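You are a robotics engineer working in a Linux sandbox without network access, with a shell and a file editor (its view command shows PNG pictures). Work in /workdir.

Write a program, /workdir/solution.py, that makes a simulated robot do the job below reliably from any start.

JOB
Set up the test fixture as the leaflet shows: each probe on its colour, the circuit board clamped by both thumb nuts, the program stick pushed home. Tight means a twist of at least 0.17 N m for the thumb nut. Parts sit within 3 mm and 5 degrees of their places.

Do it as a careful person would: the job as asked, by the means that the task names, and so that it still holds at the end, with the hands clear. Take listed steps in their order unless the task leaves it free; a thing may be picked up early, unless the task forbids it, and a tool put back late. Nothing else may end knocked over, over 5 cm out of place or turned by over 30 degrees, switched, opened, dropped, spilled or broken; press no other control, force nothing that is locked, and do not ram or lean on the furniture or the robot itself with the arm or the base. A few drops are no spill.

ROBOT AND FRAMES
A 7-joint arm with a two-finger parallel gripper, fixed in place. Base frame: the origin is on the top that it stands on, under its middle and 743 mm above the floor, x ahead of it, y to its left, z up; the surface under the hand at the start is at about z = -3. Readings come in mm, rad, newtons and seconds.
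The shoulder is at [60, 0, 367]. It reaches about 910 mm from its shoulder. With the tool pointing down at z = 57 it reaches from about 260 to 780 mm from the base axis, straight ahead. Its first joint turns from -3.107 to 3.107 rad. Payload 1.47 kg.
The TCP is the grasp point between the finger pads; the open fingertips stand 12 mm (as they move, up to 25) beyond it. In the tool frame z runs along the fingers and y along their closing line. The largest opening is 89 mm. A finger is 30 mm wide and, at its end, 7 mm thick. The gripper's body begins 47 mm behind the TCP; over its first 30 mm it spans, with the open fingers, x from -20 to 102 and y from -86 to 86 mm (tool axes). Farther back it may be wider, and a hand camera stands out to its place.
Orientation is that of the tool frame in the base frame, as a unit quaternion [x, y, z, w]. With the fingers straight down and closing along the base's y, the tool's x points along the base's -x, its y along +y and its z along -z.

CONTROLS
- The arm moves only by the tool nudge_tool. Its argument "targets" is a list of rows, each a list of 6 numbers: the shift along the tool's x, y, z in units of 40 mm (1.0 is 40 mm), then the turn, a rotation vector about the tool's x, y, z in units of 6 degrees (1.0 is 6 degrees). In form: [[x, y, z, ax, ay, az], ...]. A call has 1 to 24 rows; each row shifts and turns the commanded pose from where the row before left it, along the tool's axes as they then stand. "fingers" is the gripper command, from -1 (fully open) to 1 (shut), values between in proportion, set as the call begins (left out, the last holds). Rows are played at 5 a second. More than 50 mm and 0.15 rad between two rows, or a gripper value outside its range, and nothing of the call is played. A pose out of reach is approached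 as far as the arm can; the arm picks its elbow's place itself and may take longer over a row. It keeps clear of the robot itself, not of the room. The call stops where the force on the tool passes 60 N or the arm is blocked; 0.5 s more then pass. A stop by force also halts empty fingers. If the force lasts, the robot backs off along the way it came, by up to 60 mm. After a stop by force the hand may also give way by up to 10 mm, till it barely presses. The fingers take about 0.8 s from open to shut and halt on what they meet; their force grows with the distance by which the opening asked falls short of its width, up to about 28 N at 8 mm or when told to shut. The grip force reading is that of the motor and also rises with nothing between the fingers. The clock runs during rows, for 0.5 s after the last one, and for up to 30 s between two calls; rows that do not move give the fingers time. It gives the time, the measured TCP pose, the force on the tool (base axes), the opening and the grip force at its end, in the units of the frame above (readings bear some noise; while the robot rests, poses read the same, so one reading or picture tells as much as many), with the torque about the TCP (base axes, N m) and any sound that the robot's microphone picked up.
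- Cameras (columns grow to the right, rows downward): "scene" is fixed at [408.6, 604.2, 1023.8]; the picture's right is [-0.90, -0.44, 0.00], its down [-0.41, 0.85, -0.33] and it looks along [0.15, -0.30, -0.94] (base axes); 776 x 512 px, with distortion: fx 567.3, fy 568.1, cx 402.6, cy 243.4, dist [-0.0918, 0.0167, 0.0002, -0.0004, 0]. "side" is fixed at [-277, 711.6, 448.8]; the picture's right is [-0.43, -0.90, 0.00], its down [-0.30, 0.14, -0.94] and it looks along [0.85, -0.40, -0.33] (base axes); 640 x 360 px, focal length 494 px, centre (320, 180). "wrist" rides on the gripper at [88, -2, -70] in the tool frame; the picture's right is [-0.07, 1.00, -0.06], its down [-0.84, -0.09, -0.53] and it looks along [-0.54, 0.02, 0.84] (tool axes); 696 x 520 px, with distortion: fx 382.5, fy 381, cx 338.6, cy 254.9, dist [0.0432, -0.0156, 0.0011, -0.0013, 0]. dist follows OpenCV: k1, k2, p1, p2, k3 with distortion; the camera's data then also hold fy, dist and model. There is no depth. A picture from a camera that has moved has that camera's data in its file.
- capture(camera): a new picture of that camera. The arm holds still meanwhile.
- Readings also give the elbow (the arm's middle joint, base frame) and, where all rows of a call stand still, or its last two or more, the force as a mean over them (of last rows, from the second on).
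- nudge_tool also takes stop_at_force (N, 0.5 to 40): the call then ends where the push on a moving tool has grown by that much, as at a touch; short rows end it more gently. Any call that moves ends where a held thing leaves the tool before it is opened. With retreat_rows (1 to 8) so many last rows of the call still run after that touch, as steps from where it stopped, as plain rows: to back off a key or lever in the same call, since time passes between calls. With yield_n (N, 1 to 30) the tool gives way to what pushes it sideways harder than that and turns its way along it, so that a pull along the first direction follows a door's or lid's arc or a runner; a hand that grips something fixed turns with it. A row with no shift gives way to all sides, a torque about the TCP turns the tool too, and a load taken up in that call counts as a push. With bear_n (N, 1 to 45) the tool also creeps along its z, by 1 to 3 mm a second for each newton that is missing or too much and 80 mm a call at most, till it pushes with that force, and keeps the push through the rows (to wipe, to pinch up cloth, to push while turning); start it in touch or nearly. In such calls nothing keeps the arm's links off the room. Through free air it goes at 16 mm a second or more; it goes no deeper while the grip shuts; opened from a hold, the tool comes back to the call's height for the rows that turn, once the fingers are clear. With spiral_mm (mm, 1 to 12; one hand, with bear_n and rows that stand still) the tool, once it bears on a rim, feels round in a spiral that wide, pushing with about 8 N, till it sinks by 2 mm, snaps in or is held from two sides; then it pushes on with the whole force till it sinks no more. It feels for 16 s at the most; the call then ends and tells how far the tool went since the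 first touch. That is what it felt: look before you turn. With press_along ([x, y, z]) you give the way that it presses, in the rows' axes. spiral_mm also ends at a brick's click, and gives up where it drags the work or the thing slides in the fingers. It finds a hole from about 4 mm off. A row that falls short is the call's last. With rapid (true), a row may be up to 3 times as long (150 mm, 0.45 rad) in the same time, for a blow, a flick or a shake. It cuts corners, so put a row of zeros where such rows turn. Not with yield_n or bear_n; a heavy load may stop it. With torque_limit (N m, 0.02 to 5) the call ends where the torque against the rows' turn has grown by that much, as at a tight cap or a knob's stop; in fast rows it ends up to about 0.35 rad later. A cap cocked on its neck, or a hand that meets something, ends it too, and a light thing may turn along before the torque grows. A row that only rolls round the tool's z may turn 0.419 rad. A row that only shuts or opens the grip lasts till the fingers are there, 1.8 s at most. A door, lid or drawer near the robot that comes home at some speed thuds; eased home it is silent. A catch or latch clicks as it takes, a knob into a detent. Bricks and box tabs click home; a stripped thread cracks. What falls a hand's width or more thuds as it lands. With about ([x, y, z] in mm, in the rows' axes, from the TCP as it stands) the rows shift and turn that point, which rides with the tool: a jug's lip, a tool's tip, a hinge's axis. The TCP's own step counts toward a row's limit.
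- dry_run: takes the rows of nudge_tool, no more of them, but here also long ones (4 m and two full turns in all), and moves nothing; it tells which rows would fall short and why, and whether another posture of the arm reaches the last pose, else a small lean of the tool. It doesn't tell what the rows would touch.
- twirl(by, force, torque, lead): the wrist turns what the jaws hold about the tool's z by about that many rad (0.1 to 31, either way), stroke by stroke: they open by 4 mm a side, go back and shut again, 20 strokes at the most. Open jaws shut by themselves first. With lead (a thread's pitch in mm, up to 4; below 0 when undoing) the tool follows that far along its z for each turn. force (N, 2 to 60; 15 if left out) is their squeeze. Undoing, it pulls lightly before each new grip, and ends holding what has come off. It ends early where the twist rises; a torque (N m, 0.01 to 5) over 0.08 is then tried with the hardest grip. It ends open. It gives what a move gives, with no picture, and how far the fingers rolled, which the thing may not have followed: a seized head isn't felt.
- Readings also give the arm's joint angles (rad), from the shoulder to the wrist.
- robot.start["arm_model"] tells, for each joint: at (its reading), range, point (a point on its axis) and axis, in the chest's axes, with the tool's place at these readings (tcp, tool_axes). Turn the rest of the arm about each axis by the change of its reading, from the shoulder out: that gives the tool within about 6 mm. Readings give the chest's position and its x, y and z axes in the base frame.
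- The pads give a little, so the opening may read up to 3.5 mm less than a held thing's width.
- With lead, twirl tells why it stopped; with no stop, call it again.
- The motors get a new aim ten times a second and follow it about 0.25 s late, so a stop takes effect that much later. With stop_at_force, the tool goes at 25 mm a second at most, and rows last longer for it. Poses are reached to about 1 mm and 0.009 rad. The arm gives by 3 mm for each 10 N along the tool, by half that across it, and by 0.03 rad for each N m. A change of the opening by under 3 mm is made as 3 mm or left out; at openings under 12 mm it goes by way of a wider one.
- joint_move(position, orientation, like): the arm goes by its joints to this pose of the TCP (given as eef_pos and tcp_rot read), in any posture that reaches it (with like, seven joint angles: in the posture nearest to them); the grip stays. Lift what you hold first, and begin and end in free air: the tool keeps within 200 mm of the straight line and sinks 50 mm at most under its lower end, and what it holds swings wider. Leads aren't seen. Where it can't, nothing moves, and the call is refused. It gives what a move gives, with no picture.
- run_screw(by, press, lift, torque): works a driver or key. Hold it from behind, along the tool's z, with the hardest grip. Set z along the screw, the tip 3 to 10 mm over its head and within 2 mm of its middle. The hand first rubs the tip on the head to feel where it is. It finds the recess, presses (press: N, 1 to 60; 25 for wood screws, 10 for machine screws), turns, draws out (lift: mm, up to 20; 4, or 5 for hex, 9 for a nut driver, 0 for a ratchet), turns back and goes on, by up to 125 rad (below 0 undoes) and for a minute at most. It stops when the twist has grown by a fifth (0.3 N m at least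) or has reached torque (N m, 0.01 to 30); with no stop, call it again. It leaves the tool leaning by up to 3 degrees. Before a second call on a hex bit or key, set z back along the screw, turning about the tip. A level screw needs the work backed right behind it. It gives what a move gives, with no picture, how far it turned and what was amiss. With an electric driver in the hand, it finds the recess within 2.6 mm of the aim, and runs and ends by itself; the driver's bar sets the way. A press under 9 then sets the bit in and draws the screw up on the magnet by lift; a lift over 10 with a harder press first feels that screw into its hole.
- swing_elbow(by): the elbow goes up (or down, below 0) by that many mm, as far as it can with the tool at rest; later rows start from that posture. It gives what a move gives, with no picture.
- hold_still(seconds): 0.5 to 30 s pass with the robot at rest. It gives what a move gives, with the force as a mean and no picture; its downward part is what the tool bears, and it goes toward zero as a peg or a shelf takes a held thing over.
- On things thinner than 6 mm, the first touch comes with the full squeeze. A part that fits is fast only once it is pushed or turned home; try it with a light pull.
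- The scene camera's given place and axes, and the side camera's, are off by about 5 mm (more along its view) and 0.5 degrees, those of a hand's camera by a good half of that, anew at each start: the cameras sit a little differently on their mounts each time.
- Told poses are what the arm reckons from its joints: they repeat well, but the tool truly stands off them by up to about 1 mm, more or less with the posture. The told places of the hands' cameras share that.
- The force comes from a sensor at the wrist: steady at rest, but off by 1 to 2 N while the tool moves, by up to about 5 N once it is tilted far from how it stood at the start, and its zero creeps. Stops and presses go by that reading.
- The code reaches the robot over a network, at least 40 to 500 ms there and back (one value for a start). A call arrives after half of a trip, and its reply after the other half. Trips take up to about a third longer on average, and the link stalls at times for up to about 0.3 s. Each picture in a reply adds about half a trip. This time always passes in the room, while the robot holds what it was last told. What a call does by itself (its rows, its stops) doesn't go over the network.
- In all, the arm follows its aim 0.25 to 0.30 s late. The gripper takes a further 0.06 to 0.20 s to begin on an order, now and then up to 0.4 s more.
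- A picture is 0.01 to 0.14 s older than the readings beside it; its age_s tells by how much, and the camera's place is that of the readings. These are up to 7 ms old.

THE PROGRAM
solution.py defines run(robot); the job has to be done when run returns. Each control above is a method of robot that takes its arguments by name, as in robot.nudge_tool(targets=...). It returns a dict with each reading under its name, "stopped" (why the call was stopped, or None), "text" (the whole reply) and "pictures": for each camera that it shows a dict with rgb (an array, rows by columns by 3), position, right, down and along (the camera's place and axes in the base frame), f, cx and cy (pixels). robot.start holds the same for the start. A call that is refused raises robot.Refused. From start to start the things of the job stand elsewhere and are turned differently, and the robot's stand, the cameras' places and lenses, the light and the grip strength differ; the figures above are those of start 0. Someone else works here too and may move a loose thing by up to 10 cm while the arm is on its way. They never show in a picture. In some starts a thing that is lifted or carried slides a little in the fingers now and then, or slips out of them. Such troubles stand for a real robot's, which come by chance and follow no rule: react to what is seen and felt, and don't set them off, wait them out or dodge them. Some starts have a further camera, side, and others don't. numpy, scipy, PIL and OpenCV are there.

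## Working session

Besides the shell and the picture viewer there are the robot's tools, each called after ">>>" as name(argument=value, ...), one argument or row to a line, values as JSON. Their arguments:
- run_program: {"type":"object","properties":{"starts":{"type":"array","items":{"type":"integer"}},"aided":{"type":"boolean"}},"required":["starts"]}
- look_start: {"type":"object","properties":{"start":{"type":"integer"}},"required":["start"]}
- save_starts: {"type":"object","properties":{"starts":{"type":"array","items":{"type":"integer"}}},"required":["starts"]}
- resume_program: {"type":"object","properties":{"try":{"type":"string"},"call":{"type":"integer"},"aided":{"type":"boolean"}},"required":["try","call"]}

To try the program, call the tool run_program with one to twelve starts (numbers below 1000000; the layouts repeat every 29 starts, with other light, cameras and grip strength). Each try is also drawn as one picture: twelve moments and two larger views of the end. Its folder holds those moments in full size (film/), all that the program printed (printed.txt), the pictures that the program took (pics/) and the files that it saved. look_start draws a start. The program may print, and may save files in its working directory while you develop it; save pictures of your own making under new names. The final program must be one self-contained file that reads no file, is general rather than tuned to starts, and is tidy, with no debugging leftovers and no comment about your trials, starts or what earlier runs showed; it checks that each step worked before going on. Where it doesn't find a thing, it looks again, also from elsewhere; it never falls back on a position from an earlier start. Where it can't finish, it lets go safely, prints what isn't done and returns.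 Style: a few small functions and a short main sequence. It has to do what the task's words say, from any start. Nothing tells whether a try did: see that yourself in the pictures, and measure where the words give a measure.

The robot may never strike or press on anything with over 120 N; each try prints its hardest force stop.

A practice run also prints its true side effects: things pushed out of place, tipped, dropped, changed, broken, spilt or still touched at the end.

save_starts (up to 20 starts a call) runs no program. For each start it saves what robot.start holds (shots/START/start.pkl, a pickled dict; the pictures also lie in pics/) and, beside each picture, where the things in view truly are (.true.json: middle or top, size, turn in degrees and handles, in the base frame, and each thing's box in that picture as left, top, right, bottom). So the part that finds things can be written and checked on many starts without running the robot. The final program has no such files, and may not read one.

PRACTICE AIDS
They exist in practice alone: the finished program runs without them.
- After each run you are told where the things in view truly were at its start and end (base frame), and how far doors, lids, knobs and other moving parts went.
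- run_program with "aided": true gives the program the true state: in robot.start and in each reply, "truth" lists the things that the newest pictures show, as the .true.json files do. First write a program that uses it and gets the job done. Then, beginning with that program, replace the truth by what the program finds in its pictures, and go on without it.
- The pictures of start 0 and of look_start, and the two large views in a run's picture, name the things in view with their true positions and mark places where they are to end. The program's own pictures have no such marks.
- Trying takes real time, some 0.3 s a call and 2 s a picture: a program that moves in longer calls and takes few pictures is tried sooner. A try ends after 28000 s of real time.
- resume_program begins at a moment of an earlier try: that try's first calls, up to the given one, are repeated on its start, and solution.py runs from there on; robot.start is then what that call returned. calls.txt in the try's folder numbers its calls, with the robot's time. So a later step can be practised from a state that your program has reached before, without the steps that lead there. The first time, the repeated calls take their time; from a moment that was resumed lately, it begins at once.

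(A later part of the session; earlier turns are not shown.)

```bash
cd /workdir && cat src/45_plan.py src/50_bench.py
```

```text
# ---------------------------------------------------------------- keeping clear

@lru_cache(maxsize=None)
def hand_points(*widths):
    """Points on the hand in the tool's frame, with its fingers at each of the openings."""
    span = 122 + 0.67 * max(widths)
    housing = [Solid(rectangle(60, 110), -100, -45), Solid(rectangle(38, span), -70, -37),
               Solid(rectangle(42, 48, 90), -90, -45), Solid(rectangle(60, 48, 55), -105, -75),
               Solid(rectangle(32, 60, -48), -128, -72), Solid(circle(52), -300, -100)]
    fingers = [solid.skin(4 if solid.high > 12 else 6) for width in widths for solid in finger_solids(width)]
    return np.vstack(fingers + [solid.skin(7 if solid.high > -60 else 9 if solid.low > -200 else 16) for solid in housing])


@lru_cache(maxsize=None)
def tip_corners(width):
    return np.vstack([solid.corners for solid in finger_solids(width)[:2]])


class Terrain:
    """The heights of everything on the bench, widened by several margins."""
    PENALTIES = {-2: np.inf, 0: 20, 1: 4, 3: 1.5, 8: 0.7}

    def __init__(self, frame, bodies, shunned):
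        self.chart, self.shunned = Chart(frame, (-700, -500), (700, 500)), shunned
        self.to_cells = inv(frame @ pose([*self.chart.low, 0]))
        self.layers = {0: self.chart.heights(bodies)}

    def layer(self, margin):
        if margin not in self.layers:
            disc = cv2.getStructuringElement(cv2.MORPH_ELLIPSE * (margin < 20), (2 * abs(margin) + 1,) * 2)
            self.layers[margin] = (cv2.dilate if margin > 0 else cv2.erode)(self.layers[0], disc)
        return self.layers[margin]

    def depth(self, tools, points, *margins):
        """How far points carried by each tool pose would have to rise to be clear, for each margin."""
        local = carry(np.float32(self.to_cells @ tools), np.float32(points))
        cells = np.rint(local[..., :2])
        depths = [(sample(self.layer(margin), cells) - local[..., 2]).max(-1) for margin in margins]
        return depths[0] if len(margins) == 1 else np.array(depths)

    def cost(self, tools, points, limit=np.inf):
        """How awkward each pose of the tool is, for the arm and for the things near it."""
        costs = strain(tools)
        for tool in self.shunned:
            apart = tools - tool
            costs += 5 * (norm(apart[:, :3, 3], axis=1) < 15) * (norm(apart[:, :3, :3], axis=(1, 2)) < 0.6)
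        usable = costs < limit
        if usable.any():
            touching = self.depth(tools[usable], points, *self.PENALTIES).T > -0.3
            costs[usable] += np.where(touching, list(self.PENALTIES.values()), 0).sum(1)
        return np.where(costs < limit, costs, np.inf)

    def above(self, tool, points):
        """The pose raised into free air."""
        return shifted(tool, max(self.depth(tool, points, 8) + 12, 0) * UP)


def carried_points(arm):
    """Points on the hand and on what it holds, in the tool's frame."""
    load = [carry(arm.held, solid.skin(6)) for solid in arm.load.shape.solids] if arm.load else []
    return np.vstack([hand_points(round(arm.width))] + load)


def route(arm, terrain, start, end):
    """Poses and postures that lead from one pose in free air to another, as low as is safe."""
    points = carried_points(arm)
    for extra in (0, 15, 30, 50, 80, 120, 180, 260):
        floor = min(start[2, 3], end[2, 3]) + extra
        first, last = (shifted(tool, max(floor - tool[2, 3], 0) * UP) for tool in (start, end))
        stops = [first] * bool(floor > start[2, 3]) + stations(first, last) + [end] * bool(floor > end[2, 3])
        postures = [arm.chain.solve(stop) for stop in stops]
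        if all(joints is not None for joints in postures):
            tools, links = arm.chain.forward(np.vstack([np.linspace(a, b, 3 + int(50 * abs(b - a).max()))
                                                        for a, b in zip([arm.joints] + postures, postures)]))
            forearm = np.linspace(links[:, 3], links[:, 5], 8) - 55 * UP
            if terrain.depth(tools, points, 5).max() < -6 and terrain.depth(pose(), forearm, 55).max() < 0:
                return list(zip(stops, postures))
    raise Blocked("there is no clear way for the arm")


def travel(arm, terrain, target):
    """Rises into free air and goes to a pose, or to free air over it."""
    points = carried_points(arm)
    start = terrain.above(arm.aim, points)
    if start[2, 3] > arm.aim[2, 3] + 3:
        arm.go(start, 12)
    for stop, joints in route(arm, terrain, arm.tool, terrain.above(target, points)):
        if arm.swing(stop, joints) and arm.go(stop, 20, stop_at_force=15):
            raise Blocked("the arm did not get through")


def approach(arm, target):
    """Goes the last stretch straight and by feel, then trims what is left of the error."""
    if arm.go(target, 5, stop_at_force=7):
        raise Setback("the hand met something on its way down")
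    for _ in range(3):
        error = (target - arm.tool)[:3, 3]
        if norm(error * [1, 1, 0.5]) > 0.45:
            arm.go(shifted(arm.aim, 0.7 * error))


# ---------------------------------------------------------------- choosing a grip

GAPS = [(16, 0), (7, 1.5)]      # how much wider than a part the jaws may open, and the cost of that


Grip = namedtuple("Grip", "cost tool width group")      # the tool in a part's frame; a group's grips are much alike


def handle_grips(kind, handle):
    """The grips that hold a part well enough by one of its handles."""
    body = kind.shape.solids[handle.solid]
    frame = pose(body.centre * [1, 1, 0], handle.turn)
    length, width, _ = abs(body.size @ frame[:3, :3]).round(1)
    half, tip = 0 if kind.symmetry > 2 else length / 2, fingertip(width)
    face = np.array(list(itertools.product(np.linspace(-half, half, 1 + int(half)), [0],
                                           np.linspace(body.low, body.high, 12))))
    choices = np.array(list(itertools.product(
        (0, 180)[:1 + (kind.symmetry == 1)], range(-180, 180, 5), range(len(handle.lows)), range(-44, 45))))
    side, tilt, rank, ahead = choices.T
    tools = twist(np.outer(side, np.eye(6)[5])) @ twist(np.outer(-tilt, np.eye(6)[4])) @ hand(tip * UP, 0)
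    tools[:, 0, 3] += ahead
    tools[:, 2, 3] += np.take(handle.lows, rank) + 15 * abs(np.sin(np.radians(tilt)))
    on_pad = carry(np.float32(inv(tools)), face)
    hold = np.clip(np.minimum(15 - abs(on_pad[..., 0]), tip - on_pad[..., 2]) / 4, 0, 1).mean(1)
    hold /= hold[tilt == 0].max()
    off_centre = carry(inv(tools), body.centre * UP)[:, 0] / max(16, half / 2.5)
    costs = handle.cost + 8 * np.maximum(1 - hold, 0) ** 2 + abs(tilt) / 25 + rank + off_centre ** 2
    usable = (hold > 0.07) & (carry(inv(frame @ tools), kind.shape.corners)[..., 2].min(1) > -30)
    return [Grip(costs[k], frame @ tools[k], width, (handle, *choices[k] // [1, 1, 1, 4])) for k in np.flatnonzero(usable)]


@lru_cache(maxsize=None)
def grips(kind):
    return sorted((grip for handle in kind.handles for grip in handle_grips(kind, handle)), key=lambda grip: grip.cost)


def workable(tools):
    """Which poses have the jaws about level and the hand no flatter than its housing allows."""
    tilt = np.degrees(np.arctan2(tools[..., 2, 0], -tools[..., 2, 2]))
    return (abs(tools[..., 2, 1]) < 0.5) & (tilt > -47) & (tilt < 77)


@dataclass
class Plan:
    cost: float
    part: object
    grip: np.ndarray        # the tool in the part's frame
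    width: float
    opening: float
    goal: np.ndarray        # the part's pose when it is put down
    final: bool = True      # or else the part is only put aside


def placings(tools, terrain, width, drop):
    """The cost of letting a part go at each pose of the tool, and how far short of it that must be."""
    releasing = hand_points(round(width), round(width) + GAPS[-1][0])
    shorts = np.clip(terrain.depth(tools, releasing, 0) + 1, 0, drop)
    return 0.8 * shorts + terrain.cost(shifted(tools, shorts[:, None] * UP), releasing), shorts


def plans(part, goals, terrain, straight=False):
    """The better ways to take a part and put it at one of the goals."""
    kind, found, seen, limit = part.kind, [], set(), 80
    starts, ends = part.place @ kind.turns, np.reshape([goal @ kind.turns for goal in goals], (-1, 4, 4))
    for cost, tool, width, group in grips(kind)[:1 if straight else None]:
        if group in seen or cost > limit - 2:
            continue
        firsts, lasts = (places[workable(places @ tool)] for places in (starts, ends))
        if len(firsts) and len(lasts):
            firsts = firsts[terrain.depth(firsts @ tool, tip_corners(width), -2) < -1.2]
        if len(firsts) and len(lasts):
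            seen.add(group)
            taking = np.array([terrain.cost(firsts @ tool, hand_points(width, width + gap), limit - cost) + extra
                               for gap, extra in GAPS])
            if cost + taking.min() < limit:
                putting = cost + placings(lasts @ tool, terrain, width, kind.drop)[0]
                end, taking = putting.argmin(), taking + putting.min()
                limit = min(limit, taking.min() + 1.5)
                found += [Plan(taking[gap, k], part, inv(part.place) @ firsts[k] @ tool, width, width + GAPS[gap][0],
                               lasts[end] @ inv(firsts[k]) @ part.place) for gap, k in np.argwhere(taking < limit)]
    return found


def best_plan(arm, bench, parts, goals, straight=False, without=()):
    """The cheapest way to put one of the parts at one of the goals that the arm can reach, or None."""
    options = [plan for part in parts for plan in plans(part, goals, bench.terrain(part, *without), straight)]
    return next((plan for plan in sorted(options, key=lambda plan: plan.cost)[:40] if all(
        arm.chain.solve(place @ plan.grip) is not None for place in (plan.part.place, plan.goal))), None)


# ---------------------------------------------------------------- finding the bench

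def tinted(rgb, colour):
    hue, saturation, _ = cv2.split(cv2.cvtColor(rgb.astype(np.float32), cv2.COLOR_RGB2HSV))
    return (abs(wrap(hue - colour[0])) <= colour[1]) & (saturation >= colour[2]) & (saturation <= colour[3])


def colour_cast(view):
    """The tint that a camera gives to the grey things in its picture."""
    greys = view.smooth[tinted(view.smooth, (0, 180, 0, 0.3)) & (abs(view.smooth[..., 1] - 130) < 70)]
    return np.median(greys / greys[:, 1:2], axis=0) if len(greys) else np.ones(3)


def mat_centre(view):
    """The middle of the largest strongly green patch that a fixed camera sees, or None."""
    green = tinted(view.smooth / colour_cast(view), (160, 30, 0.35, 1))
    labels, count = ndimage.label(ndimage.binary_opening(green & (view.smooth[..., 1] > 25)))
    if not count:
        return None
    pixels = np.argwhere(labels == 1 + np.bincount(labels.ravel())[1:].argmax())[:, ::-1]
    middle = cv2.minAreaRect(view.ground(pixels, 0)[:, :2].astype(np.float32))[0]
    return np.r_[middle, 0] if len(pixels) > 2000 and 250 < norm(middle) < 800 else None


def spot_fixture(view):
    """The fixture's rough pose in a picture from high above, and its agreement."""
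    middle = view.ground(view.centre[None], 30)[0]
    chart = Chart(pose(middle), (-380, -380), (380, 380), 2.0)
    top = FIXTURE.points[:, 2] == 0
    score, turn = chart.match(chart.edges([view], 0), FIXTURE.points[top], FIXTURE.tangents[top], range(0, 360, 3))
    cell = np.unravel_index(score.argmax(), score.shape)
    guesses = [pose(middle + [*chart.cells[cell], 0], turn[cell] + half) for half in (0, 180)]
    found = [search(FIXTURE, [view], guess, [2, 2, 5, 0, 0, 1.5])[0] for guess in guesses]
    return max((fit(FIXTURE, [view], at, [3, 3, 8, 0, 0, 2]) for at in found), key=lambda pair: pair[1])


def aimed(arm, tool, spot, distance, ray=(0, -0.12)):
    """The tool's pose moved, without turning, to where the camera sees a spot along a given ray."""
    return shifted(tool, spot - carry(tool @ arm.camera, distance * unit(np.r_[ray, 1])))


def find_fixture(arm):
    """Looks down from high over the mat, or else from places round it, until the fixture shows."""
    arm.rise(max(430 - arm.tool[2, 3], 0), 40)
    centre = mat_centre(View(arm.robot.capture(camera="scene")["pictures"]["scene"]))
    around = azimuth(arm.tool[:3, 3] if centre is None else centre)
    for turn, radius in [(0, 400), (-20, 400), (20, 400), (0, 520), (-45, 400), (45, 400), (-70, 400), (70, 400)]:
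        above = hand(carry(pose(SHOULDER, around + turn), [radius, 0, 25]), around + turn, 25)
        joints = arm.chain.solve(above)
        if joints is not None:
            arm.swing(above, joints)
        view = arm.look()
        place, score = spot_fixture(view)
        if score > 0.4:
            arm.white = colour_cast(view)
            return place
    raise Setback("the fixture was not found")


def circle_fixture(arm, bench):
    """Pictures of the fixture from many sides, each with it in another part of the frame."""
    outward = azimuth(bench.fixture[:3, 3])
    front = np.sign(wrap(heading_of(bench.fixture) - 90 - outward))
    terrain, views = bench.terrain(), []
    for turn, tilt, distance, x, y in [(-30, 15, 240, 0, -20), (0, -8, 220, 0, -80), (0, 0, 180, 0, 10),
                                       (45, 25, 190, 0, -20), (90, -8, 210, -70, -20), (90, -8, 210, 70, -20),
                                       (135, 5, 200, 0, -20)]:
        spot = carry(bench.fixture, [x, y, 0])
        with suppress(Blocked):
            travel(arm, terrain, aimed(arm, hand(spot, outward + front * turn, tilt), spot, distance))
            views.append(arm.look())
    return views


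def calibrate(views, fixture):
    """The fixture's exact pose, and how the wrist camera sits off its told place."""
    spread, marks, singles = np.array([5, 5, 5, 0, 0, 2, 3, 3, 5, 0.4, 0.4, 0.4]), FIXTURE.points[::9], []
    for view in views:
        if (sample(view.open_area, view.project(carry(fixture, marks))) > 0).mean() > 0.7:
            place, _ = search(FIXTURE, [view], fixture, [4, 4, 4, 0, 0, 0.7])
            singles.append((view, *fit(FIXTURE, [view], place, [3, 3, 3, 0.5, 0.5, 1])))
    singles = [(view, place) for view, place, score in singles if score > 0.4]
    if len(singles) < 4:
        raise Setback("the fixture showed in too few pictures")

    def place_in(trial, view):
        return view.eye @ inv(view.told @ twist(trial[6:])) @ fixture @ twist(trial[:6])

    def misfit(scaled):
        return np.concatenate([scaled] + [
            (view.project(carry(place_in(scaled * spread, view), marks)) - view.project(carry(place, marks))).ravel()
            for view, place in singles])

    rough = least_squares(misfit, np.zeros(12), loss="soft_l1").x * spread
    exact = rough + refine(FIXTURE, [view for view, _ in singles],
                           lambda trial, view: place_in(rough + trial, view), spread)
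    return fixture @ twist(exact[:6]), twist(exact[6:])


def overlook(arm, terrain, spot, distance, turns=(0, -30, 30, -60, 60)):
    """A picture from as nearly straight over a spot as the arm finds easy."""
    choices = np.array(list(itertools.product(turns, range(-5, 50, 5), (0, 40, 80, 120))))
    inward = unit((SHOULDER - spot) * [1, 1, 0]) * distance / 280
    tools = np.array([aimed(arm, hand(spot, azimuth(spot) + turn, tilt), spot + back * inward, distance)
                      for turn, tilt, back in choices])
    aside = norm((tools @ arm.camera)[:, :2, 3] - spot[:2], axis=1)
    costs = terrain.cost(tools, carried_points(arm)) + (aside / 60) ** 2 + abs(choices) @ [1 / 60, 0, 1 / 100]
    for tool in tools[costs.argsort()[:20]]:
        with suppress(Blocked):
            travel(arm, terrain, tool)
            break
    return arm.look()


def survey(arm, bench):
    """Pictures of the whole bench, each time from other places."""
    terrain, side = bench.terrain(), np.sign(carry(inv(bench.chart.frame), SHOULDER)[0])
    shift = [(0, 0, 0), (40, -45, 0), (-40, 35, 0)][bench.surveys % 3]
    spots = [(-90, 40), (-260, 20), (-260, -150), (-80, -180), (90, -180), (260, -160), (260, 20), (90, 40)]
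    bench.surveys += 1
    return [overlook(arm, terrain, carry(bench.chart.frame, np.add((side * x, y, MAT), shift)), 280) for x, y in spots]


def ring_colour(views, fixture, ring):
    """The kind of probe whose colour a ring on the fixture has."""
    points = carry(fixture, rim(circle(6.8, *ring), 0)[0])
    shown = np.vstack([sample(view.smooth, view.project(points))[sample(view.open_area, view.project(points)) > 0]
                       for view in views])
    return max((RED, YELLOW, BLUE), key=lambda kind: tinted(shown[None], kind.colour).sum())


def explore(arm):
    """Finds the fixture, calibrates the wrist camera on it, finds the parts and reads the rings' colours."""
    bench = Bench(find_fixture(arm))
    around, over = circle_fixture(arm, bench), survey(arm, bench)
    fixture, arm.correction = calibrate(around + over, bench.fixture)
    for view in around + over:
        view.eye = view.told @ arm.correction
    bench = Bench(fixture, surveys=1)
    bench.update(over)
    return bench, [ring_colour(around, fixture, ring) for ring in RINGS]
```

```bash
cd /workdir && cat src/55_find.py src/58_choose.py
```

```text
# ---------------------------------------------------------------- finding the parts

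def likeness(kind, views, place, others):
    """How well the colour and the edges on all sides bear out a part at a pose, up to 1."""
    body = kind.shape.body
    inner = carry(place, body.centre + 0.8 * (body.skin(min(body.size[:2]) / 6) - body.centre))
    votes, found, counts = [], np.zeros(6), np.zeros(6)
    for view in views:
        pixels = view.project(inner)
        votes += list(tinted(sample(view.smooth, pixels[None]), kind.colour)[0, sample(view.open_area, pixels) > 0])
        points, normals = view.outline(kind.shape, place, others)
        if len(points):
            around = (points - body.centre) / body.size @ place[:3, :3].T
            sides = (np.degrees(np.arctan2(around[:, 1], around[:, 0])) // 60).astype(int) % 6
            strengths = (sample(view.field, view.project(carry(place, points))) * doubled(normals)).sum(1)
            found, counts = found + np.bincount(sides, strengths, 6), counts + np.bincount(sides, None, 6)
    edges = np.sqrt(np.maximum(found, 0) * counts).sum() ** 2 / max(counts.sum(), 15) ** 2
    return edges * min(1, sum(votes) / (0.3 * len(votes) + 1))


def contrast(kind, views, place):
    """How much more of a part's colour shows inside its outline than just outside, up to 1."""
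    inside, outside = [], []
    for view in views:
        corners = [view.project(carry(place, solid.corners)) for solid in kind.shape.solids]
        low, high = (np.clip(pick(np.vstack(corners), 0) + pad, 0, view.size).astype(int)
                     for pick, pad in ((np.min, -8), (np.max, 8)))
        if (high > low).all():
            window = np.s_[low[1]:high[1], low[0]:high[0]]
            mask, shown = np.ones_like(view.open_area[window]), view.open_area[window] > 0
            for points in corners:
                cv2.fillConvexPoly(mask, cv2.convexHull(np.rint(points - low).astype(np.int32)), 0)
            away, coloured = cv2.distanceTransform(mask, cv2.DIST_L2, 3), tinted(view.smooth[window], kind.colour)
            inside += coloured[shown & (away == 0)].tolist()
            outside += coloured[shown & (away > 2) & (away < 7)].tolist()
    return max(np.mean(inside) - np.mean(outside), 0) if inside and outside else 0


def clashes(kind, place, others):
    """Whether a part at this pose would have its middle in another body."""
    centre = carry(place, kind.shape.body.centre)
    half = np.ptp(carry(place, kind.shape.body.corners)[:, 2]) / 2 * UP
    return any(solid.hides(carry(inv(at), [centre - 0.5 * half]), carry(inv(at), centre + 1.2 * half))[0]
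               for shape, at in others for solid in shape.solids)


def distinct(kind, found):
    """Scored poses, best first, without those that lie on or over a better one."""
    found = sorted(found, key=lambda pair: -pair[0])
    centres = [carry(place, kind.shape.body.centre) * [1, 1, 0.3] for _, place in found]
    return [pair for rank, pair in enumerate(found)
            if all(norm(centres[rank] - better) > 0.95 * kind.width for better in centres[:rank])]


def resting(kind, turn):
    """The pose of a part that is turned this way and rests on a floor at the origin."""
    return shifted(turn, -np.r_[carry(turn, kind.shape.body.centre)[:2], carry(turn, kind.shape.corners)[:, 2].min()])


def lies(kind):
    """The poses in which a part rests over a floor at height 0, and the floors, most usual first."""
    floors = (MAT, TABLE, RACK, 0) + (20, NUT_SEAT) * (kind in (BOARD, BRIDGE, NUT, STICK))
    if not kind.handles:
        return [(pose(), MAT)]
    if kind in (PLATE, BOARD):
        return [(pose(12 * UP), MAT)] + [(pose(), floor) for floor in floors]
    turns = {BRIDGE: [pose(), pose(roll=90)], STICK: [pose(tilt=90), pose(roll=90)]}.get(kind, [pose(), pose(tilt=90)])
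    sunk = [(pose(), RACK), (pose(), 0)] if kind.shape.corners[:, 2].min() < 0 else []
    return sunk[:1] + [(resting(kind, turn), floor) for floor in floors for turn in turns] + sunk[1:]


class Survey:
    """Several views of the bench, laid over one another to find what stands on it."""

    def __init__(self, chart, views, doubts):
        self.chart, self.views, self.doubts, self.levels = chart, views, doubts, {}

    def edges(self, height):
        height = 2 * round(height / 2)
        if height not in self.levels:
            self.levels[height] = self.chart.edges(self.views, height)
        return self.levels[height]

    def share(self, colour, height):
        """For each cell, the share of the views that show this colour there."""
        layers = [self.chart.layer(view, tinted(view.smooth, colour).astype(np.uint8), height) for view in self.views]
        return sum(shown * valid for shown, valid in layers) / np.maximum(sum(valid for _, valid in layers), 1)

    def guesses(self, kind, lie, floor, allowed, count):
        """Poses at which a part's outline from above best matches the edges."""
        points, tangents = kind.shape.edges(carry(inv(lie), 300 * UP))
        points, tangents = carry(lie, points), tangents @ lie[:3, :3].T
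        level = floor + np.percentile(points[:, 2], 60)
        headings = [0] if kind.symmetry > 2 and lean_of(lie) < 1 else np.arange(0, 360, 150 / abs(points[:, :2]).max())
        score, turn = self.chart.match(self.edges(level), points, tangents, headings)
        colour = cv2.blur(self.share(kind.colour, level), (int(0.8 * kind.width),) * 2)
        score = score * np.minimum(1, colour / 0.3) * allowed
        peaks = np.argwhere((score == ndimage.maximum_filter(score, 13)) & (score > 0.13))
        for row, column in sorted(peaks, key=lambda cell: -score[tuple(cell)])[:count]:
            yield self.chart.frame @ pose([*self.chart.cells[row, column], floor], turn[row, column]) @ lie

    def nearest(self, place):
        return sorted(self.views, key=lambda view: norm(view.project(place[:3, 3]) - view.centre))[:4]

    def merit(self, kind, place, others):
        """How sure it is that a part has this pose."""
        views, centre = self.nearest(place), carry(place, kind.shape.body.centre)
        doubt = sum(other is kind and norm(at - centre) < 8 for other, at in self.doubts)
        return (likeness(kind, views, place, others) + 0.2 * contrast(kind, views, place)) * 0.75 ** doubt

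    def find(self, kind, count, floors, others, hints=()):
        """The poses of up to `count` parts of a kind, apart from the things already known."""
        found = [(score, place) for place in hints if (score := self.merit(kind, place, others)) > 0.4]
        for lie, floor in lies(kind):
            allowed = ndimage.maximum_filter(abs(floors - floor) < 2.5, 60 if kind in (PLATE, BOARD) else 20)
            for guess in self.guesses(kind, lie, floor, allowed & np.isfinite(floors), count + 4):
                views = self.nearest(guess)
                place, _ = search(kind.shape, views, guess, [1, 1, 0, 0, 0, 3], others=others, rounds=2, tries=150)
                place, _ = fit(kind.shape, views, place, [2, 2, 0, 0, 0, 3], others=others)
                if not clashes(kind, place, others):
                    found.append((self.merit(kind, place, others), place))
            found = distinct(kind, found)
            if sum(score > 0.45 for score, _ in found) >= count:
                break
        self.last = found
        return [place for score, place in found[:count] if score > 0.24]

    def mat(self):
        """The pose of the mat, from its green patch."""
        green = ndimage.binary_opening(self.share(MAT_GREEN, MAT) > 0.5, iterations=5).astype(np.uint8)
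        patch = max(cv2.findContours(green, cv2.RETR_EXTERNAL, cv2.CHAIN_APPROX_SIMPLE)[0], key=cv2.contourArea)
        middle, _, angle = cv2.minAreaRect(patch)
        place = self.chart.frame @ pose([*(self.chart.low + middle), 0], (angle + 45) % 90 - 45)
        place, _ = search(MAT_SLAB, self.views, place, [4, 4, 0, 0, 0, 0.5])
        return fit(MAT_SLAB, self.views, place, [2, 2, 0, 0, 0, 0.5])[0]

    def leaflet(self):
        """The pose of the leaflet's foot, the first long edge behind the mat, or None."""
        points = np.c_[np.arange(-205, 206, 3), np.zeros((137, 2))]
        score, turn = self.chart.match(self.edges(TABLE), points, unit(points * 0 + [1, 0, 0]), np.arange(-20, 20, 0.4))
        score[self.chart.cells[..., 1] < 104] = 0
        row = np.argmax(score.max(1) > 0.75 * score.max())
        cell = np.unravel_index(score[:row + 8].argmax(), score.shape)
        return self.chart.frame @ pose([*self.chart.cells[cell], TABLE], turn[cell]) if score.max() > 0.2 else None


@dataclass(eq=False)
class Part:
    kind: Kind
    place: np.ndarray


Step = namedtuple("Step", "kind seat")      # the seat is a pose in the fixture's frame
KIT = {PLATE: 1, BOARD: 1, BRIDGE: 1, STICK: 1, NUT: 2, RED: 2, YELLOW: 2, BLUE: 2, SLEEVE: 2, PIN: 2}


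class Bench:
    """What stands where: the fixture, the parts on it and off it, and the things round them."""

    def __init__(self, fixture, surveys=0):
        self.fixture, self.chart = fixture, Chart(fixture, (-430, -270), (430, 210))
        self.loose, self.mounted, self.furniture = [], [], []
        self.leaflets = [fixture @ pose([x, 105, TABLE]) for x in (-220, 220)]
        self.surveys, self.vacated = surveys, None      # the latter is where the held part came from
        self.doubts, self.shunned = [], []      # where parts were sought in vain, and tool poses that failed

    def parts(self, *without):
        return ([(kind.shape, self.fixture @ seat) for kind, seat in self.mounted]
                + [(part.kind.shape, part.place) for part in self.loose if part not in without])

    def bodies(self, *without):
        """The shapes and poses of all that may hide a part."""
        return self.furniture + [(FIXTURE, self.fixture)] + self.parts(*without)

    def terrain(self, *without):
        around = [(STAND, np.eye(4))] + [(LEAFLET, place) for place in self.leaflets]
        return Terrain(self.chart.frame, self.bodies(*without) + around, self.shunned)

    def track(self, views):
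        """Brings the fixture's pose up to date, since it is not fastened down."""
        place, score = self.fixture, 0
        for shift, tries in ((1.5, 700), (5, 2000), (14, 6000), (1.5, 700)):
            if score < 0.55:
                others = [(kind.shape, place @ seat) for kind, seat in self.mounted]
                found, _ = search(FIXTURE, views, place, [shift, shift, 0, 0, 0, shift / 3],
                                  others=others, rounds=6, tries=tries)
                found, agreed = fit(FIXTURE, views, found, [2, 2, 0.5, 0, 0, 1], others=others)
                if agreed > score + 0.03:
                    place, score = found, agreed
        note("fixture", untwist(inv(self.fixture) @ place)[[0, 1, 2, 5]], score)
        if score < 0.35:
            raise Lost("the fixture is not where it was")
        self.fixture = place

    def update(self, views, step=None):
        """Finds everything that is not yet mounted anew, also on the guides of the step in hand."""
        survey = Survey(self.chart, views, self.doubts)
        mat = survey.mat()
        self.loose, self.furniture = [], [(MAT_SLAB, mat), (RESTS, mat)]
        if len(self.leaflets) > 1 and (leaflet := survey.leaflet()) is not None:
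            self.leaflets = [leaflet]
        for kind in (PEG_RACK, HOLDER):
            floors = self.chart.heights(self.bodies())
            self.furniture += [(kind.shape, place) for place in survey.find(kind, 1, floors, self.bodies())]
        behind = self.chart.heights([(LEAFLET, place) for place in self.leaflets]) > TABLE
        floors = np.where(ndimage.maximum_filter(behind, 7), np.inf, self.chart.heights(self.bodies()))
        for kind, count in KIT.items():
            count -= sum(kind is other for other, _ in self.mounted)
            hints = [shifted(self.fixture @ step.seat, gap * UP) for gap in np.arange(0, max(kind.entry, 10))
                     if step and step.kind is kind]
            if count:
                self.loose += [Part(kind, place) for place in survey.find(kind, count, floors, self.bodies(), hints)]


# ---------------------------------------------------------------- choosing the next move

def clearings(bench, *without):
    """The middles of the roomiest free patches of the mat within easy reach."""
    chart = bench.chart
    room = ndimage.distance_transform_edt(abs(chart.heights(bench.bodies(*without)) - MAT) < 2)
    reach = norm(chart.cells - carry(inv(chart.frame), SHOULDER)[:2], axis=2)
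    merit = np.minimum(room, 35 + room / 4) - np.maximum(abs(reach - 440) - 70, 0) / 5
    for _ in range(3):
        cell = chart.cells[np.unravel_index(merit.argmax(), merit.shape)]
        merit[norm(chart.cells - cell, axis=2) < 70] = -np.inf
        yield carry(chart.frame, [*cell, MAT])


def free_slots(bench, kind):
    """The poses of a part in the holder, or in each free hole of the rack, if it belongs there."""
    slots = {HOLDER.shape: [pose(13 * UP, 90)] * (kind is STICK),
             PEG_RACK.shape: [pose([*hole, RACK - MAT]) for hole in RACK_HOLES if kind in PEGS]}
    places = [place @ slot for shape, place in bench.furniture for slot in slots.get(shape, [])]
    return [place for place in places if all(norm((place - part.place)[:3, 3]) > 18 for part in bench.loose)]


def resting_places(bench, part):
    """Poses in which a part can be left for a while."""
    kind = part.kind
    stands = bool(kind.shape.corners[:, 2].min() == 0)
    turns = [pose(heading=heading) for heading in range(0, 360 // kind.symmetry, 30)] * stands
    if not stands or (kind.reversible and abs(part.place[2, 2]) < 0.7):
        turns += [pose(heading=heading, tilt=90) for heading in range(0, 360 // (1 + kind.reversible), 30)]
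    places = [shifted(resting(kind, turn), spot) for spot in clearings(bench, part) for turn in turns]
    skin = np.vstack([solid.skin(5) for solid in kind.shape.solids])
    depths = bench.terrain(part).depth(np.array(places), skin, 5)
    return [place for place, depth in zip(places, depths) if depth < 1] + free_slots(bench, kind)[:3]


def parking(arm, bench):
    """The best place at which to leave the held part, as it sits in the fingers."""
    kind, terrain = arm.load, bench.terrain()
    for places in ([bench.vacated] * (kind not in PEGS), resting_places(bench, Part(kind, pose(tilt=90)))):
        tools = np.reshape([place @ kind.turns for place in places], (-1, 4, 4)) @ inv(arm.held)
        tools = tools[workable(tools)]
        costs = placings(tools, terrain, arm.grip, 5)[0] if len(tools) else []
        for index in np.argsort(costs)[:30]:
            if np.isfinite(costs[index]) and arm.chain.solve(tools[index]) is not None:
                return tools[index] @ arm.held
    raise Blocked(f"there is no room to put the {kind.name} down")


def detour(arm, bench, part, goal):
    """A plan that puts a part where it is easier to take to its goal, with the cost of both moves, or None."""
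    terrain = bench.terrain(part)
    onward = [(min([plan.cost for plan in plans(Part(part.kind, place), [goal], terrain, part.kind is NUT)] + [np.inf]),
               place) for place in resting_places(bench, part)]
    options = [replace(plan, cost=plan.cost + cost + 2, final=False)
               for cost, place in sorted(onward, key=lambda pair: pair[0])[:8]
               if np.isfinite(cost) and (plan := best_plan(arm, bench, [part], [place]))]
    return min(options, key=lambda plan: plan.cost, default=None)


def clearing_away(arm, bench, part, goal):
    """A plan that moves a neighbour out of a part's way, or None."""
    def distance(other):
        return norm(carry(other.place, other.kind.shape.body.skin(10)) - part.place[:3, 3], axis=1).min()

    for other in sorted((other for other in bench.loose if other is not part), key=distance)[:2]:
        freed = best_plan(arm, bench, [part], [goal], without=[other])
        if freed and (plan := best_plan(arm, bench, [other], resting_places(bench, other))):
            return replace(plan, cost=plan.cost + freed.cost + 8, final=False)
    return None


def choose(arm, bench, kind, goal):
    """The best next move toward having a part of this kind at the goal."""
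    parts = [part for part in bench.loose if part.kind is kind]
    options = [best_plan(arm, bench, parts, [goal], kind is NUT)]
    for planner, bearable in ((detour, 11), (clearing_away, 20)):
        if not any(plan and plan.cost < bearable for plan in options):
            options += [planner(arm, bench, part, goal) for part in parts]
    if not any(options):
        raise Lost(f"no {kind.name} was found that the hand can take")
    return min(filter(None, options), key=lambda plan: plan.cost)
```

```bash
cd /workdir && cat src/60_work.py src/65_steps.py
```

```text
# ---------------------------------------------------------------- taking and putting

def sights(arm, terrain, tool, spot, size, ray=(0, -0.28)):
    """Two pictures with the hand turned as for its work: from off to one side, then from over it."""
    points = carried_points(arm)
    aside = [aimed(arm, tool, spot, distance + 0.4 * size, ray) for distance in (135, 160, 190, 230)]
    views = []
    with suppress(Blocked):
        travel(arm, terrain, next((at for at in aside if terrain.depth(at, points, 8) < -8), aside[-1]))
        views.append(arm.look())
    travel(arm, terrain, shifted(tool, 25 * UP))
    return views + [arm.look()]


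def locate(kind, views, guess, others):
    """A part's exact pose near a guess, and how well the pictures bear it out."""
    spin = 0 if kind.symmetry > 2 and abs(guess[2, 2]) > 0.9 else 3
    found = []
    for shift, lean in ((2, 0), (2, 4), (6, 12)):
        place, _ = search(kind.shape, views, guess, [shift, shift, shift / 2, lean, lean, spin * shift / 2],
                          others=others, rounds=4 + lean // 4)
        place, _ = fit(kind.shape, views, place, [2, 2, 1, lean / 2, lean / 2, spin], others=others)
        found.append((place, likeness(kind, views, place, others) - 0.025 * len(found)))
        if found[-1][1] > 0.45 and lean:
            break
    return max(found, key=lambda pair: pair[1])


def look_closer(arm, bench, plan):
    """Brings a part's pose up to date from close by, with the hand turned to take it."""
    part, kind = plan.part, plan.part.kind
    centre, others = carry(part.place, kind.shape.body.centre), bench.bodies(part)
    arm.open_to(plan.width + 30)
    views = sights(arm, bench.terrain(), part.place @ plan.grip, centre, max(kind.shape.body.size))
    guesses = [part.place] + [part.place @ pose(2 * kind.shape.body.centre, roll=180)] * bool(
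        kind in PEGS and lean_of(part.place) > 45)
    place, score = max((locate(kind, views, guess, others) for guess in guesses), key=lambda pair: pair[1])
    change = untwist(inv(part.place) @ place)
    note("seen", change, score, likeness(kind, views[-1:], place, others))
    if score < 0.28 or clashes(kind, place, bench.parts(part)):
        bench.doubts.append((kind, centre))
        raise Lost(f"the {kind.name} is not where it was seen")
    if len(views[-1].outline(kind.shape, place, others)[0]) > 30 and likeness(kind, views[-1:], place, others) < 0.12:
        raise Lost(f"the {kind.name} has been moved")
    part.place = place
    if norm(change[:3]) > 4 or norm(change[3:]) > 12:
        raise Setback(f"the {kind.name} lies otherwise than planned for")


def take(arm, bench, plan):
    """Grips a part and lifts it clear, unless something heavy comes along."""
    look_closer(arm, bench, plan)
    part, tool = plan.part, plan.part.place @ plan.grip
    bench.shunned.append(tool)
    arm.open_to(plan.opening)
    arm.tare()
    approach(arm, tool)
    arm.open_to(0)
    note("grip", arm.width, arm.force)
    held = twist(untwist(inv(arm.tool) @ tool) * [1, 0, 1, 0, 1, 0]) @ inv(plan.grip)
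    if not (-3.5 < arm.width - plan.width < 2 and not arm.rise(16, 4, stop_at_force=20) and arm.force[2] > -2.5):
        note("lift", arm.width, arm.force, arm.reply["stopped"])
        if arm.width > plan.width - 3.5:
            arm.go(tool, 2, stop_at_force=8)
        arm.open_to(plan.opening)
        raise Setback(f"the {part.kind.name} did not come up freely")
    note("weight", arm.force[2])
    bench.shunned.pop()
    bench.loose.remove(part)
    arm.load, arm.held, arm.grip, bench.vacated = part.kind, held, arm.width, part.place


def check_hold(arm, view):
    """Finds how the held part sits now: its weight may have drawn it down or round in the fingers."""
    shape, expected, views = arm.load.shape, view.tool @ arm.held, [view.bare()]
    level = pose(heading=heading_of(view.tool))
    place, score = fit(shape, views, expected, [0.2, 0.2, 0.2, 0.2, 0.4, 0.2], level)
    slid, _ = search(shape, views, expected, [0, 0.2, 4, 0.2, 6, 0.2], level, rounds=6)
    slid, slid_score = fit(shape, views, slid, [0.2, 0.2, 1, 0.2, 3, 0.2], level)
    note("hold", (inv(view.tool) @ (place - expected))[:3, 3], untwist(inv(expected) @ place)[3:], score,
         (inv(view.tool) @ (slid - expected))[:3, 3], untwist(inv(expected) @ slid)[3:], slid_score)
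    arm.held = inv(view.tool) @ (slid if slid_score > score + 0.06 else place)


def lower(arm, tool, short=0.0):
    """Lowers the held part over its guides, to `short` over a pose, feeling for them if it is held up."""
    kind, floor = arm.load, tool[2, 3] + short
    approach(arm, shifted(tool, (max(kind.entry, short) + 2) * UP))
    arm.tare()
    for _ in range(4):
        free = arm.press(max(arm.height - 7, floor), 14 if kind is STICK else 8)
        note("press", (arm.tool - tool)[:3, 3], arm.force)
        if free and arm.height > floor + 0.5:
            arm.rise(floor - arm.height - 1.5 * (not short), 1.8, stop_at_force=8)
            note("down", (arm.tool - tool)[:3, 3], arm.force)
        arm.relax()
        if arm.height < floor + (8 if kind is STICK else 1.8):
            return
        if not free:
            arm.feel_round()
            note("spiral", (arm.tool - tool)[:3, 3])
    if arm.height > floor + min(kind.entry / 2, 6):
        raise Setback(f"the {kind.name} did not go in")


def let_go(arm):
    arm.load = None
    arm.open_to(arm.grip + GAPS[-1][0])


def put_aside(arm, bench, goal):
    """Sets the held part down on the mat or in a slot."""
    kind = arm.load
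    travel(arm, bench.terrain(), goal @ inv(arm.held))
    check_hold(arm, arm.look())
    tool = goal @ inv(arm.held)
    if kind in PEGS + (STICK,) and lean_of(goal) < 10:
        lower(arm, tool)
    else:
        arm.go(shifted(tool, -1.5 * UP), 1.5, stop_at_force=4)
    let_go(arm)
    bench.loose.append(Part(kind, goal))


def bring(arm, bench, goal):
    """Carries the held part over its place on the fixture and lowers it there."""
    kind, seat = arm.load, inv(bench.fixture) @ goal
    tool = goal @ inv(arm.held)
    beside = (0.5 * np.sign(tool[:3, 1] @ bench.fixture[:3, 1]), -0.1) if kind in SLABS else (0, -0.2)
    views = sights(arm, bench.terrain(), tool, carry(bench.fixture, [0, -15, 0]), 130, beside)
    check_hold(arm, views[-1])
    bench.track(views)
    tool = bench.fixture @ seat @ inv(arm.held)
    (cost,), (short,) = placings(tool[None], bench.terrain(), arm.grip, kind.drop)
    note("place", cost, short)
    if np.isinf(cost):
        raise Setback(f"the {kind.name} has shifted too far in the fingers")
    lower(arm, tool, short)


def draw_back(arm, terrain):
    """Raises the empty hand into free air and opens it."""
    arm.go(terrain.above(arm.aim, hand_points(round(arm.width), 50, OPEN)), 6)
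    arm.open_to(OPEN)


def inspect(arm, bench, part):
    """Draws the hand back from a part on the fixture and sees where the part now is."""
    terrain, tool, expected = bench.terrain(), arm.tool, part.place
    draw_back(arm, terrain)
    views = sights(arm, terrain, tool, expected[:3, 3], max(part.kind.shape.body.size))
    part.place, score = locate(part.kind, views, expected, bench.bodies(part))
    note("inspect", untwist(inv(expected) @ part.place), score)
    if score < 0.25:
        raise Lost(f"the {part.kind.name} is not in its place")
    if norm((part.place - expected)[:2, 3]) > 1:
        bench.track(views)


# ---------------------------------------------------------------- nuts and stick

def start_thread(arm, bench, goal):
    """Sets the held nut on its stud, gives it a first turn and pulls lightly; returns its pose."""
    turn, lift = 150, THREAD_START - NUT_SEAT
    wound = pose(heading=turn / 2 - polar(goal @ inv(arm.held))[3])
    start = inv(bench.fixture) @ shifted(goal, lift * UP) @ wound
    bring(arm, bench, bench.fixture @ start)
    arm.press(arm.height - 4, 5)
    arm.go(arm.aim @ pose(heading=turn))
    arm.relax()
    height = arm.height
    arm.rise(3.5, 1)
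    note("pull", arm.height - height, arm.force)
    if arm.force[2] > -2.5:
        raise Setback("the thumb nut has not caught its thread")
    arm.relax()
    bench.fixture = shifted(bench.fixture, (arm.tool @ arm.held - bench.fixture @ start)[:3, 3] * [1, 1, 0])
    return shifted(bench.fixture @ start, -PITCH * turn / 360 * UP)


def turn_nut(arm, bench, seat, gap, angle):
    """Turns the nut that stands `gap` over its seat by up to `angle` rad; returns as Arm.twirl does."""
    nut, terrain = shifted(bench.fixture @ seat, gap * UP), bench.terrain()
    tool = hand(nut[:3, 3] + grips(NUT)[0].tool[2, 3] * UP, azimuth(nut[:3, 3]))
    arm.open_to(NUT.width + 16)
    travel(arm, terrain, shifted(tool, 25 * UP))
    views = [arm.look()]
    seen, _ = search(NUT.shape, views, nut, [4, 4, 0, 0, 0, 0], rounds=5)
    seen, score = fit(NUT.shape, views, seen, [1, 1, 0, 0, 0, 0])
    note("nut", (seen - nut)[:3, 3], score)
    if score < 0.25:
        raise Lost("the thumb nut is not on its stud")
    tool = shifted(tool, (seen - nut)[:3, 3])
    approach(arm, shifted(tool, 15 * UP))
    approach(arm, tool)
    outcome = arm.twirl(angle)
    arm.rise(25, 8)
    travel(arm, terrain, shifted(tool, 25 * UP))
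    return outcome


def run_down(arm, bench, seat, gap):
    """Screws a nut down to the bridge but no further, since one nut alone would tip it."""
    for _ in range(6):
        if gap > 0.35:
            rolled, _ = turn_nut(arm, bench, seat, gap, (gap - 0.2) / PITCH * 2 * np.pi)
            gap -= PITCH * rolled / (2 * np.pi)


def tighten(arm, bench, _):
    """Tightens the nuts in turn, until one is tight and the other then gives no more."""
    other_tight = False
    for stud in STUDS[::-1] * 4:
        rolled, tight = turn_nut(arm, bench, pose([*stud, NUT_SEAT]), 0, 6)
        if tight and other_tight and rolled < 0.3:
            return True
        other_tight = tight
    raise Setback("the thumb nuts did not come tight")


def push_home(arm, bench, seat):
    """Presses on the stick's end with the shut fingertips."""
    spot = (bench.fixture @ seat)[:3, 3] + (STICK.shape.body.high + fingertip(0)) * UP
    terrain = bench.terrain()
    tools = np.array([hand(spot + 13 * UP, heading) for heading in range(0, 360, 15)])
    tool = tools[terrain.cost(tools, hand_points(0)).argmin()]
    draw_back(arm, terrain)
    arm.open_to(0)
    travel(arm, terrain, tool)
    approach(arm, tool)
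    arm.tare()
    arm.press(spot[2] - 4, 45)
    note("home", arm.tool[:3, 3] - spot, arm.force)
    arm.relax()


# ---------------------------------------------------------------- the steps

def fetch(arm, bench, step):
    """Moves a part to the step's seat, or first moves one to where that becomes possible."""
    plan = choose(arm, bench, step.kind, bench.fixture @ step.seat)
    note("==", plan.part.kind.name, plan.cost, plan.final, arm.reply["clock"])
    take(arm, bench, plan)
    if not plan.final:
        put_aside(arm, bench, plan.goal)
    elif step.kind is NUT:
        bench.loose.append(Part(NUT, start_thread(arm, bench, plan.goal)))
        let_go(arm)
    else:
        bring(arm, bench, plan.goal)
        part = Part(step.kind, arm.tool @ arm.held if step.kind is STICK else bench.fixture @ step.seat)
        bench.loose.append(part)
        let_go(arm)
        inspect(arm, bench, part)


def on_guides(bench, step):
    """The part that is in line with the step's seat and how high it stands over it, or None and infinity."""
    for part in bench.loose:
        for place in inv(bench.fixture @ step.seat) @ part.place @ part.kind.turns if part.kind is step.kind else ():
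            error = untwist(place)
            if norm(error[:2]) < 2.5 and norm(error[3:]) < (4 if part.kind in SLABS else 12):
                return part, error[2]
    return None, np.inf


def mount(arm, bench, step):
    """Takes a step further, from whatever state it is in; True once its part is seated."""
    part, gap = on_guides(bench, step)
    if part and step.kind in (NUT, STICK):
        if step.kind is NUT:
            run_down(arm, bench, step.seat, gap)
        else:
            push_home(arm, bench, step.seat)
        part.place = bench.fixture @ step.seat
        inspect(arm, bench, part)
        part, gap = on_guides(bench, step)
    elif gap > 2:
        fetch(arm, bench, step)
    if gap <= 2:
        bench.loose.remove(part)
        bench.mounted.append(step)
    return gap <= 2


def secure_pegs(arm, bench, _):
    """Puts a peg that hangs on the rack's edge into a hole, before it falls; True once there is none."""
    half = PEG_RACK.shape.body.size[:2] / 2
    for rack in [place for shape, place in bench.furniture if shape is PEG_RACK.shape]:
        for part in bench.loose:
            outside = (abs(carry(inv(rack) @ part.place, 3 * UP)[:2]) - half).max()
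            if part.kind in PEGS and lean_of(part.place) < 30 and 0 < outside < 5.6:
                slots = sorted(free_slots(bench, part.kind), key=lambda slot: norm((slot - part.place)[:3, 3]))
                if slots and (plan := best_plan(arm, bench, [part], slots[:1])):
                    note("==", "secure", part.kind.name, plan.cost, outside)
                    take(arm, bench, plan)
                    put_aside(arm, bench, plan.goal)
                    return False
    return True


def free_hand(arm, bench):
    """Puts down what the hand holds: in a clear place if it can, or else gently where it is."""
    with suppress(Setback):
        if arm.load:
            put_aside(arm, bench, parking(arm, bench))
    with suppress(Setback):
        if arm.load:
            arm.rise(-arm.height, 3, stop_at_force=4)
            let_go(arm)
            arm.rise(60, 6)


def persist(arm, bench, attempt, step=None):
    """Repeats an attempt until it is done, freeing the hand and looking anew after setbacks."""
    for _ in range(12):
        try:
            if attempt(arm, bench, step):
                return True
        except Setback as setback:
            print(f"Setback: {setback}")
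            note("!!", setback)
            free_hand(arm, bench)
            if isinstance(setback, Lost):
                draw_back(arm, bench.terrain())
                views = survey(arm, bench)
                with suppress(Lost):
                    bench.track(views)
                bench.update(views, step)
    return False


def leaflet_order(ring_kinds):
    """The job as a list of a name, an attempt and its step."""
    steps = [Step(kind, pose([*ring, 0])) for kind in (RED, YELLOW, BLUE)
             for ring, ring_kind in zip(RINGS, ring_kinds) if ring_kind is kind]
    steps += [Step(PIN, pose([*hole, 0])) for hole in PIN_HOLES] + [Step(SLEEVE, pose([*stud, 0])) for stud in STUDS]
    steps += [Step(PLATE, pose(14 * UP)), Step(BOARD, pose(19 * UP)), Step(BRIDGE, pose(20.6 * UP))]
    steps += [Step(NUT, pose([*stud, NUT_SEAT])) for stud in STUDS]
    return ([(f"fit a {step.kind.name}", mount, step) for step in steps]
            + [("tighten the thumb nuts", tighten, None),
               ("push the program stick home", mount, Step(STICK, pose([*SOCKET, 0], 90)))])


def run(robot):
    arm = Arm(robot)
    try:
        bench, ring_kinds = explore(arm)
    except Setback as setback:
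        print(f"Nothing is done: {setback}")
        return
    persist(arm, bench, secure_pegs)
    todo = leaflet_order(ring_kinds)
    while todo and persist(arm, bench, *todo[0][1:]):
        todo.pop(0)
    draw_back(arm, bench.terrain())
    arm.rise(150)
    print("Not done: " + ", ".join(name for name, _, _ in todo) if todo else "The fixture is set up.")
```

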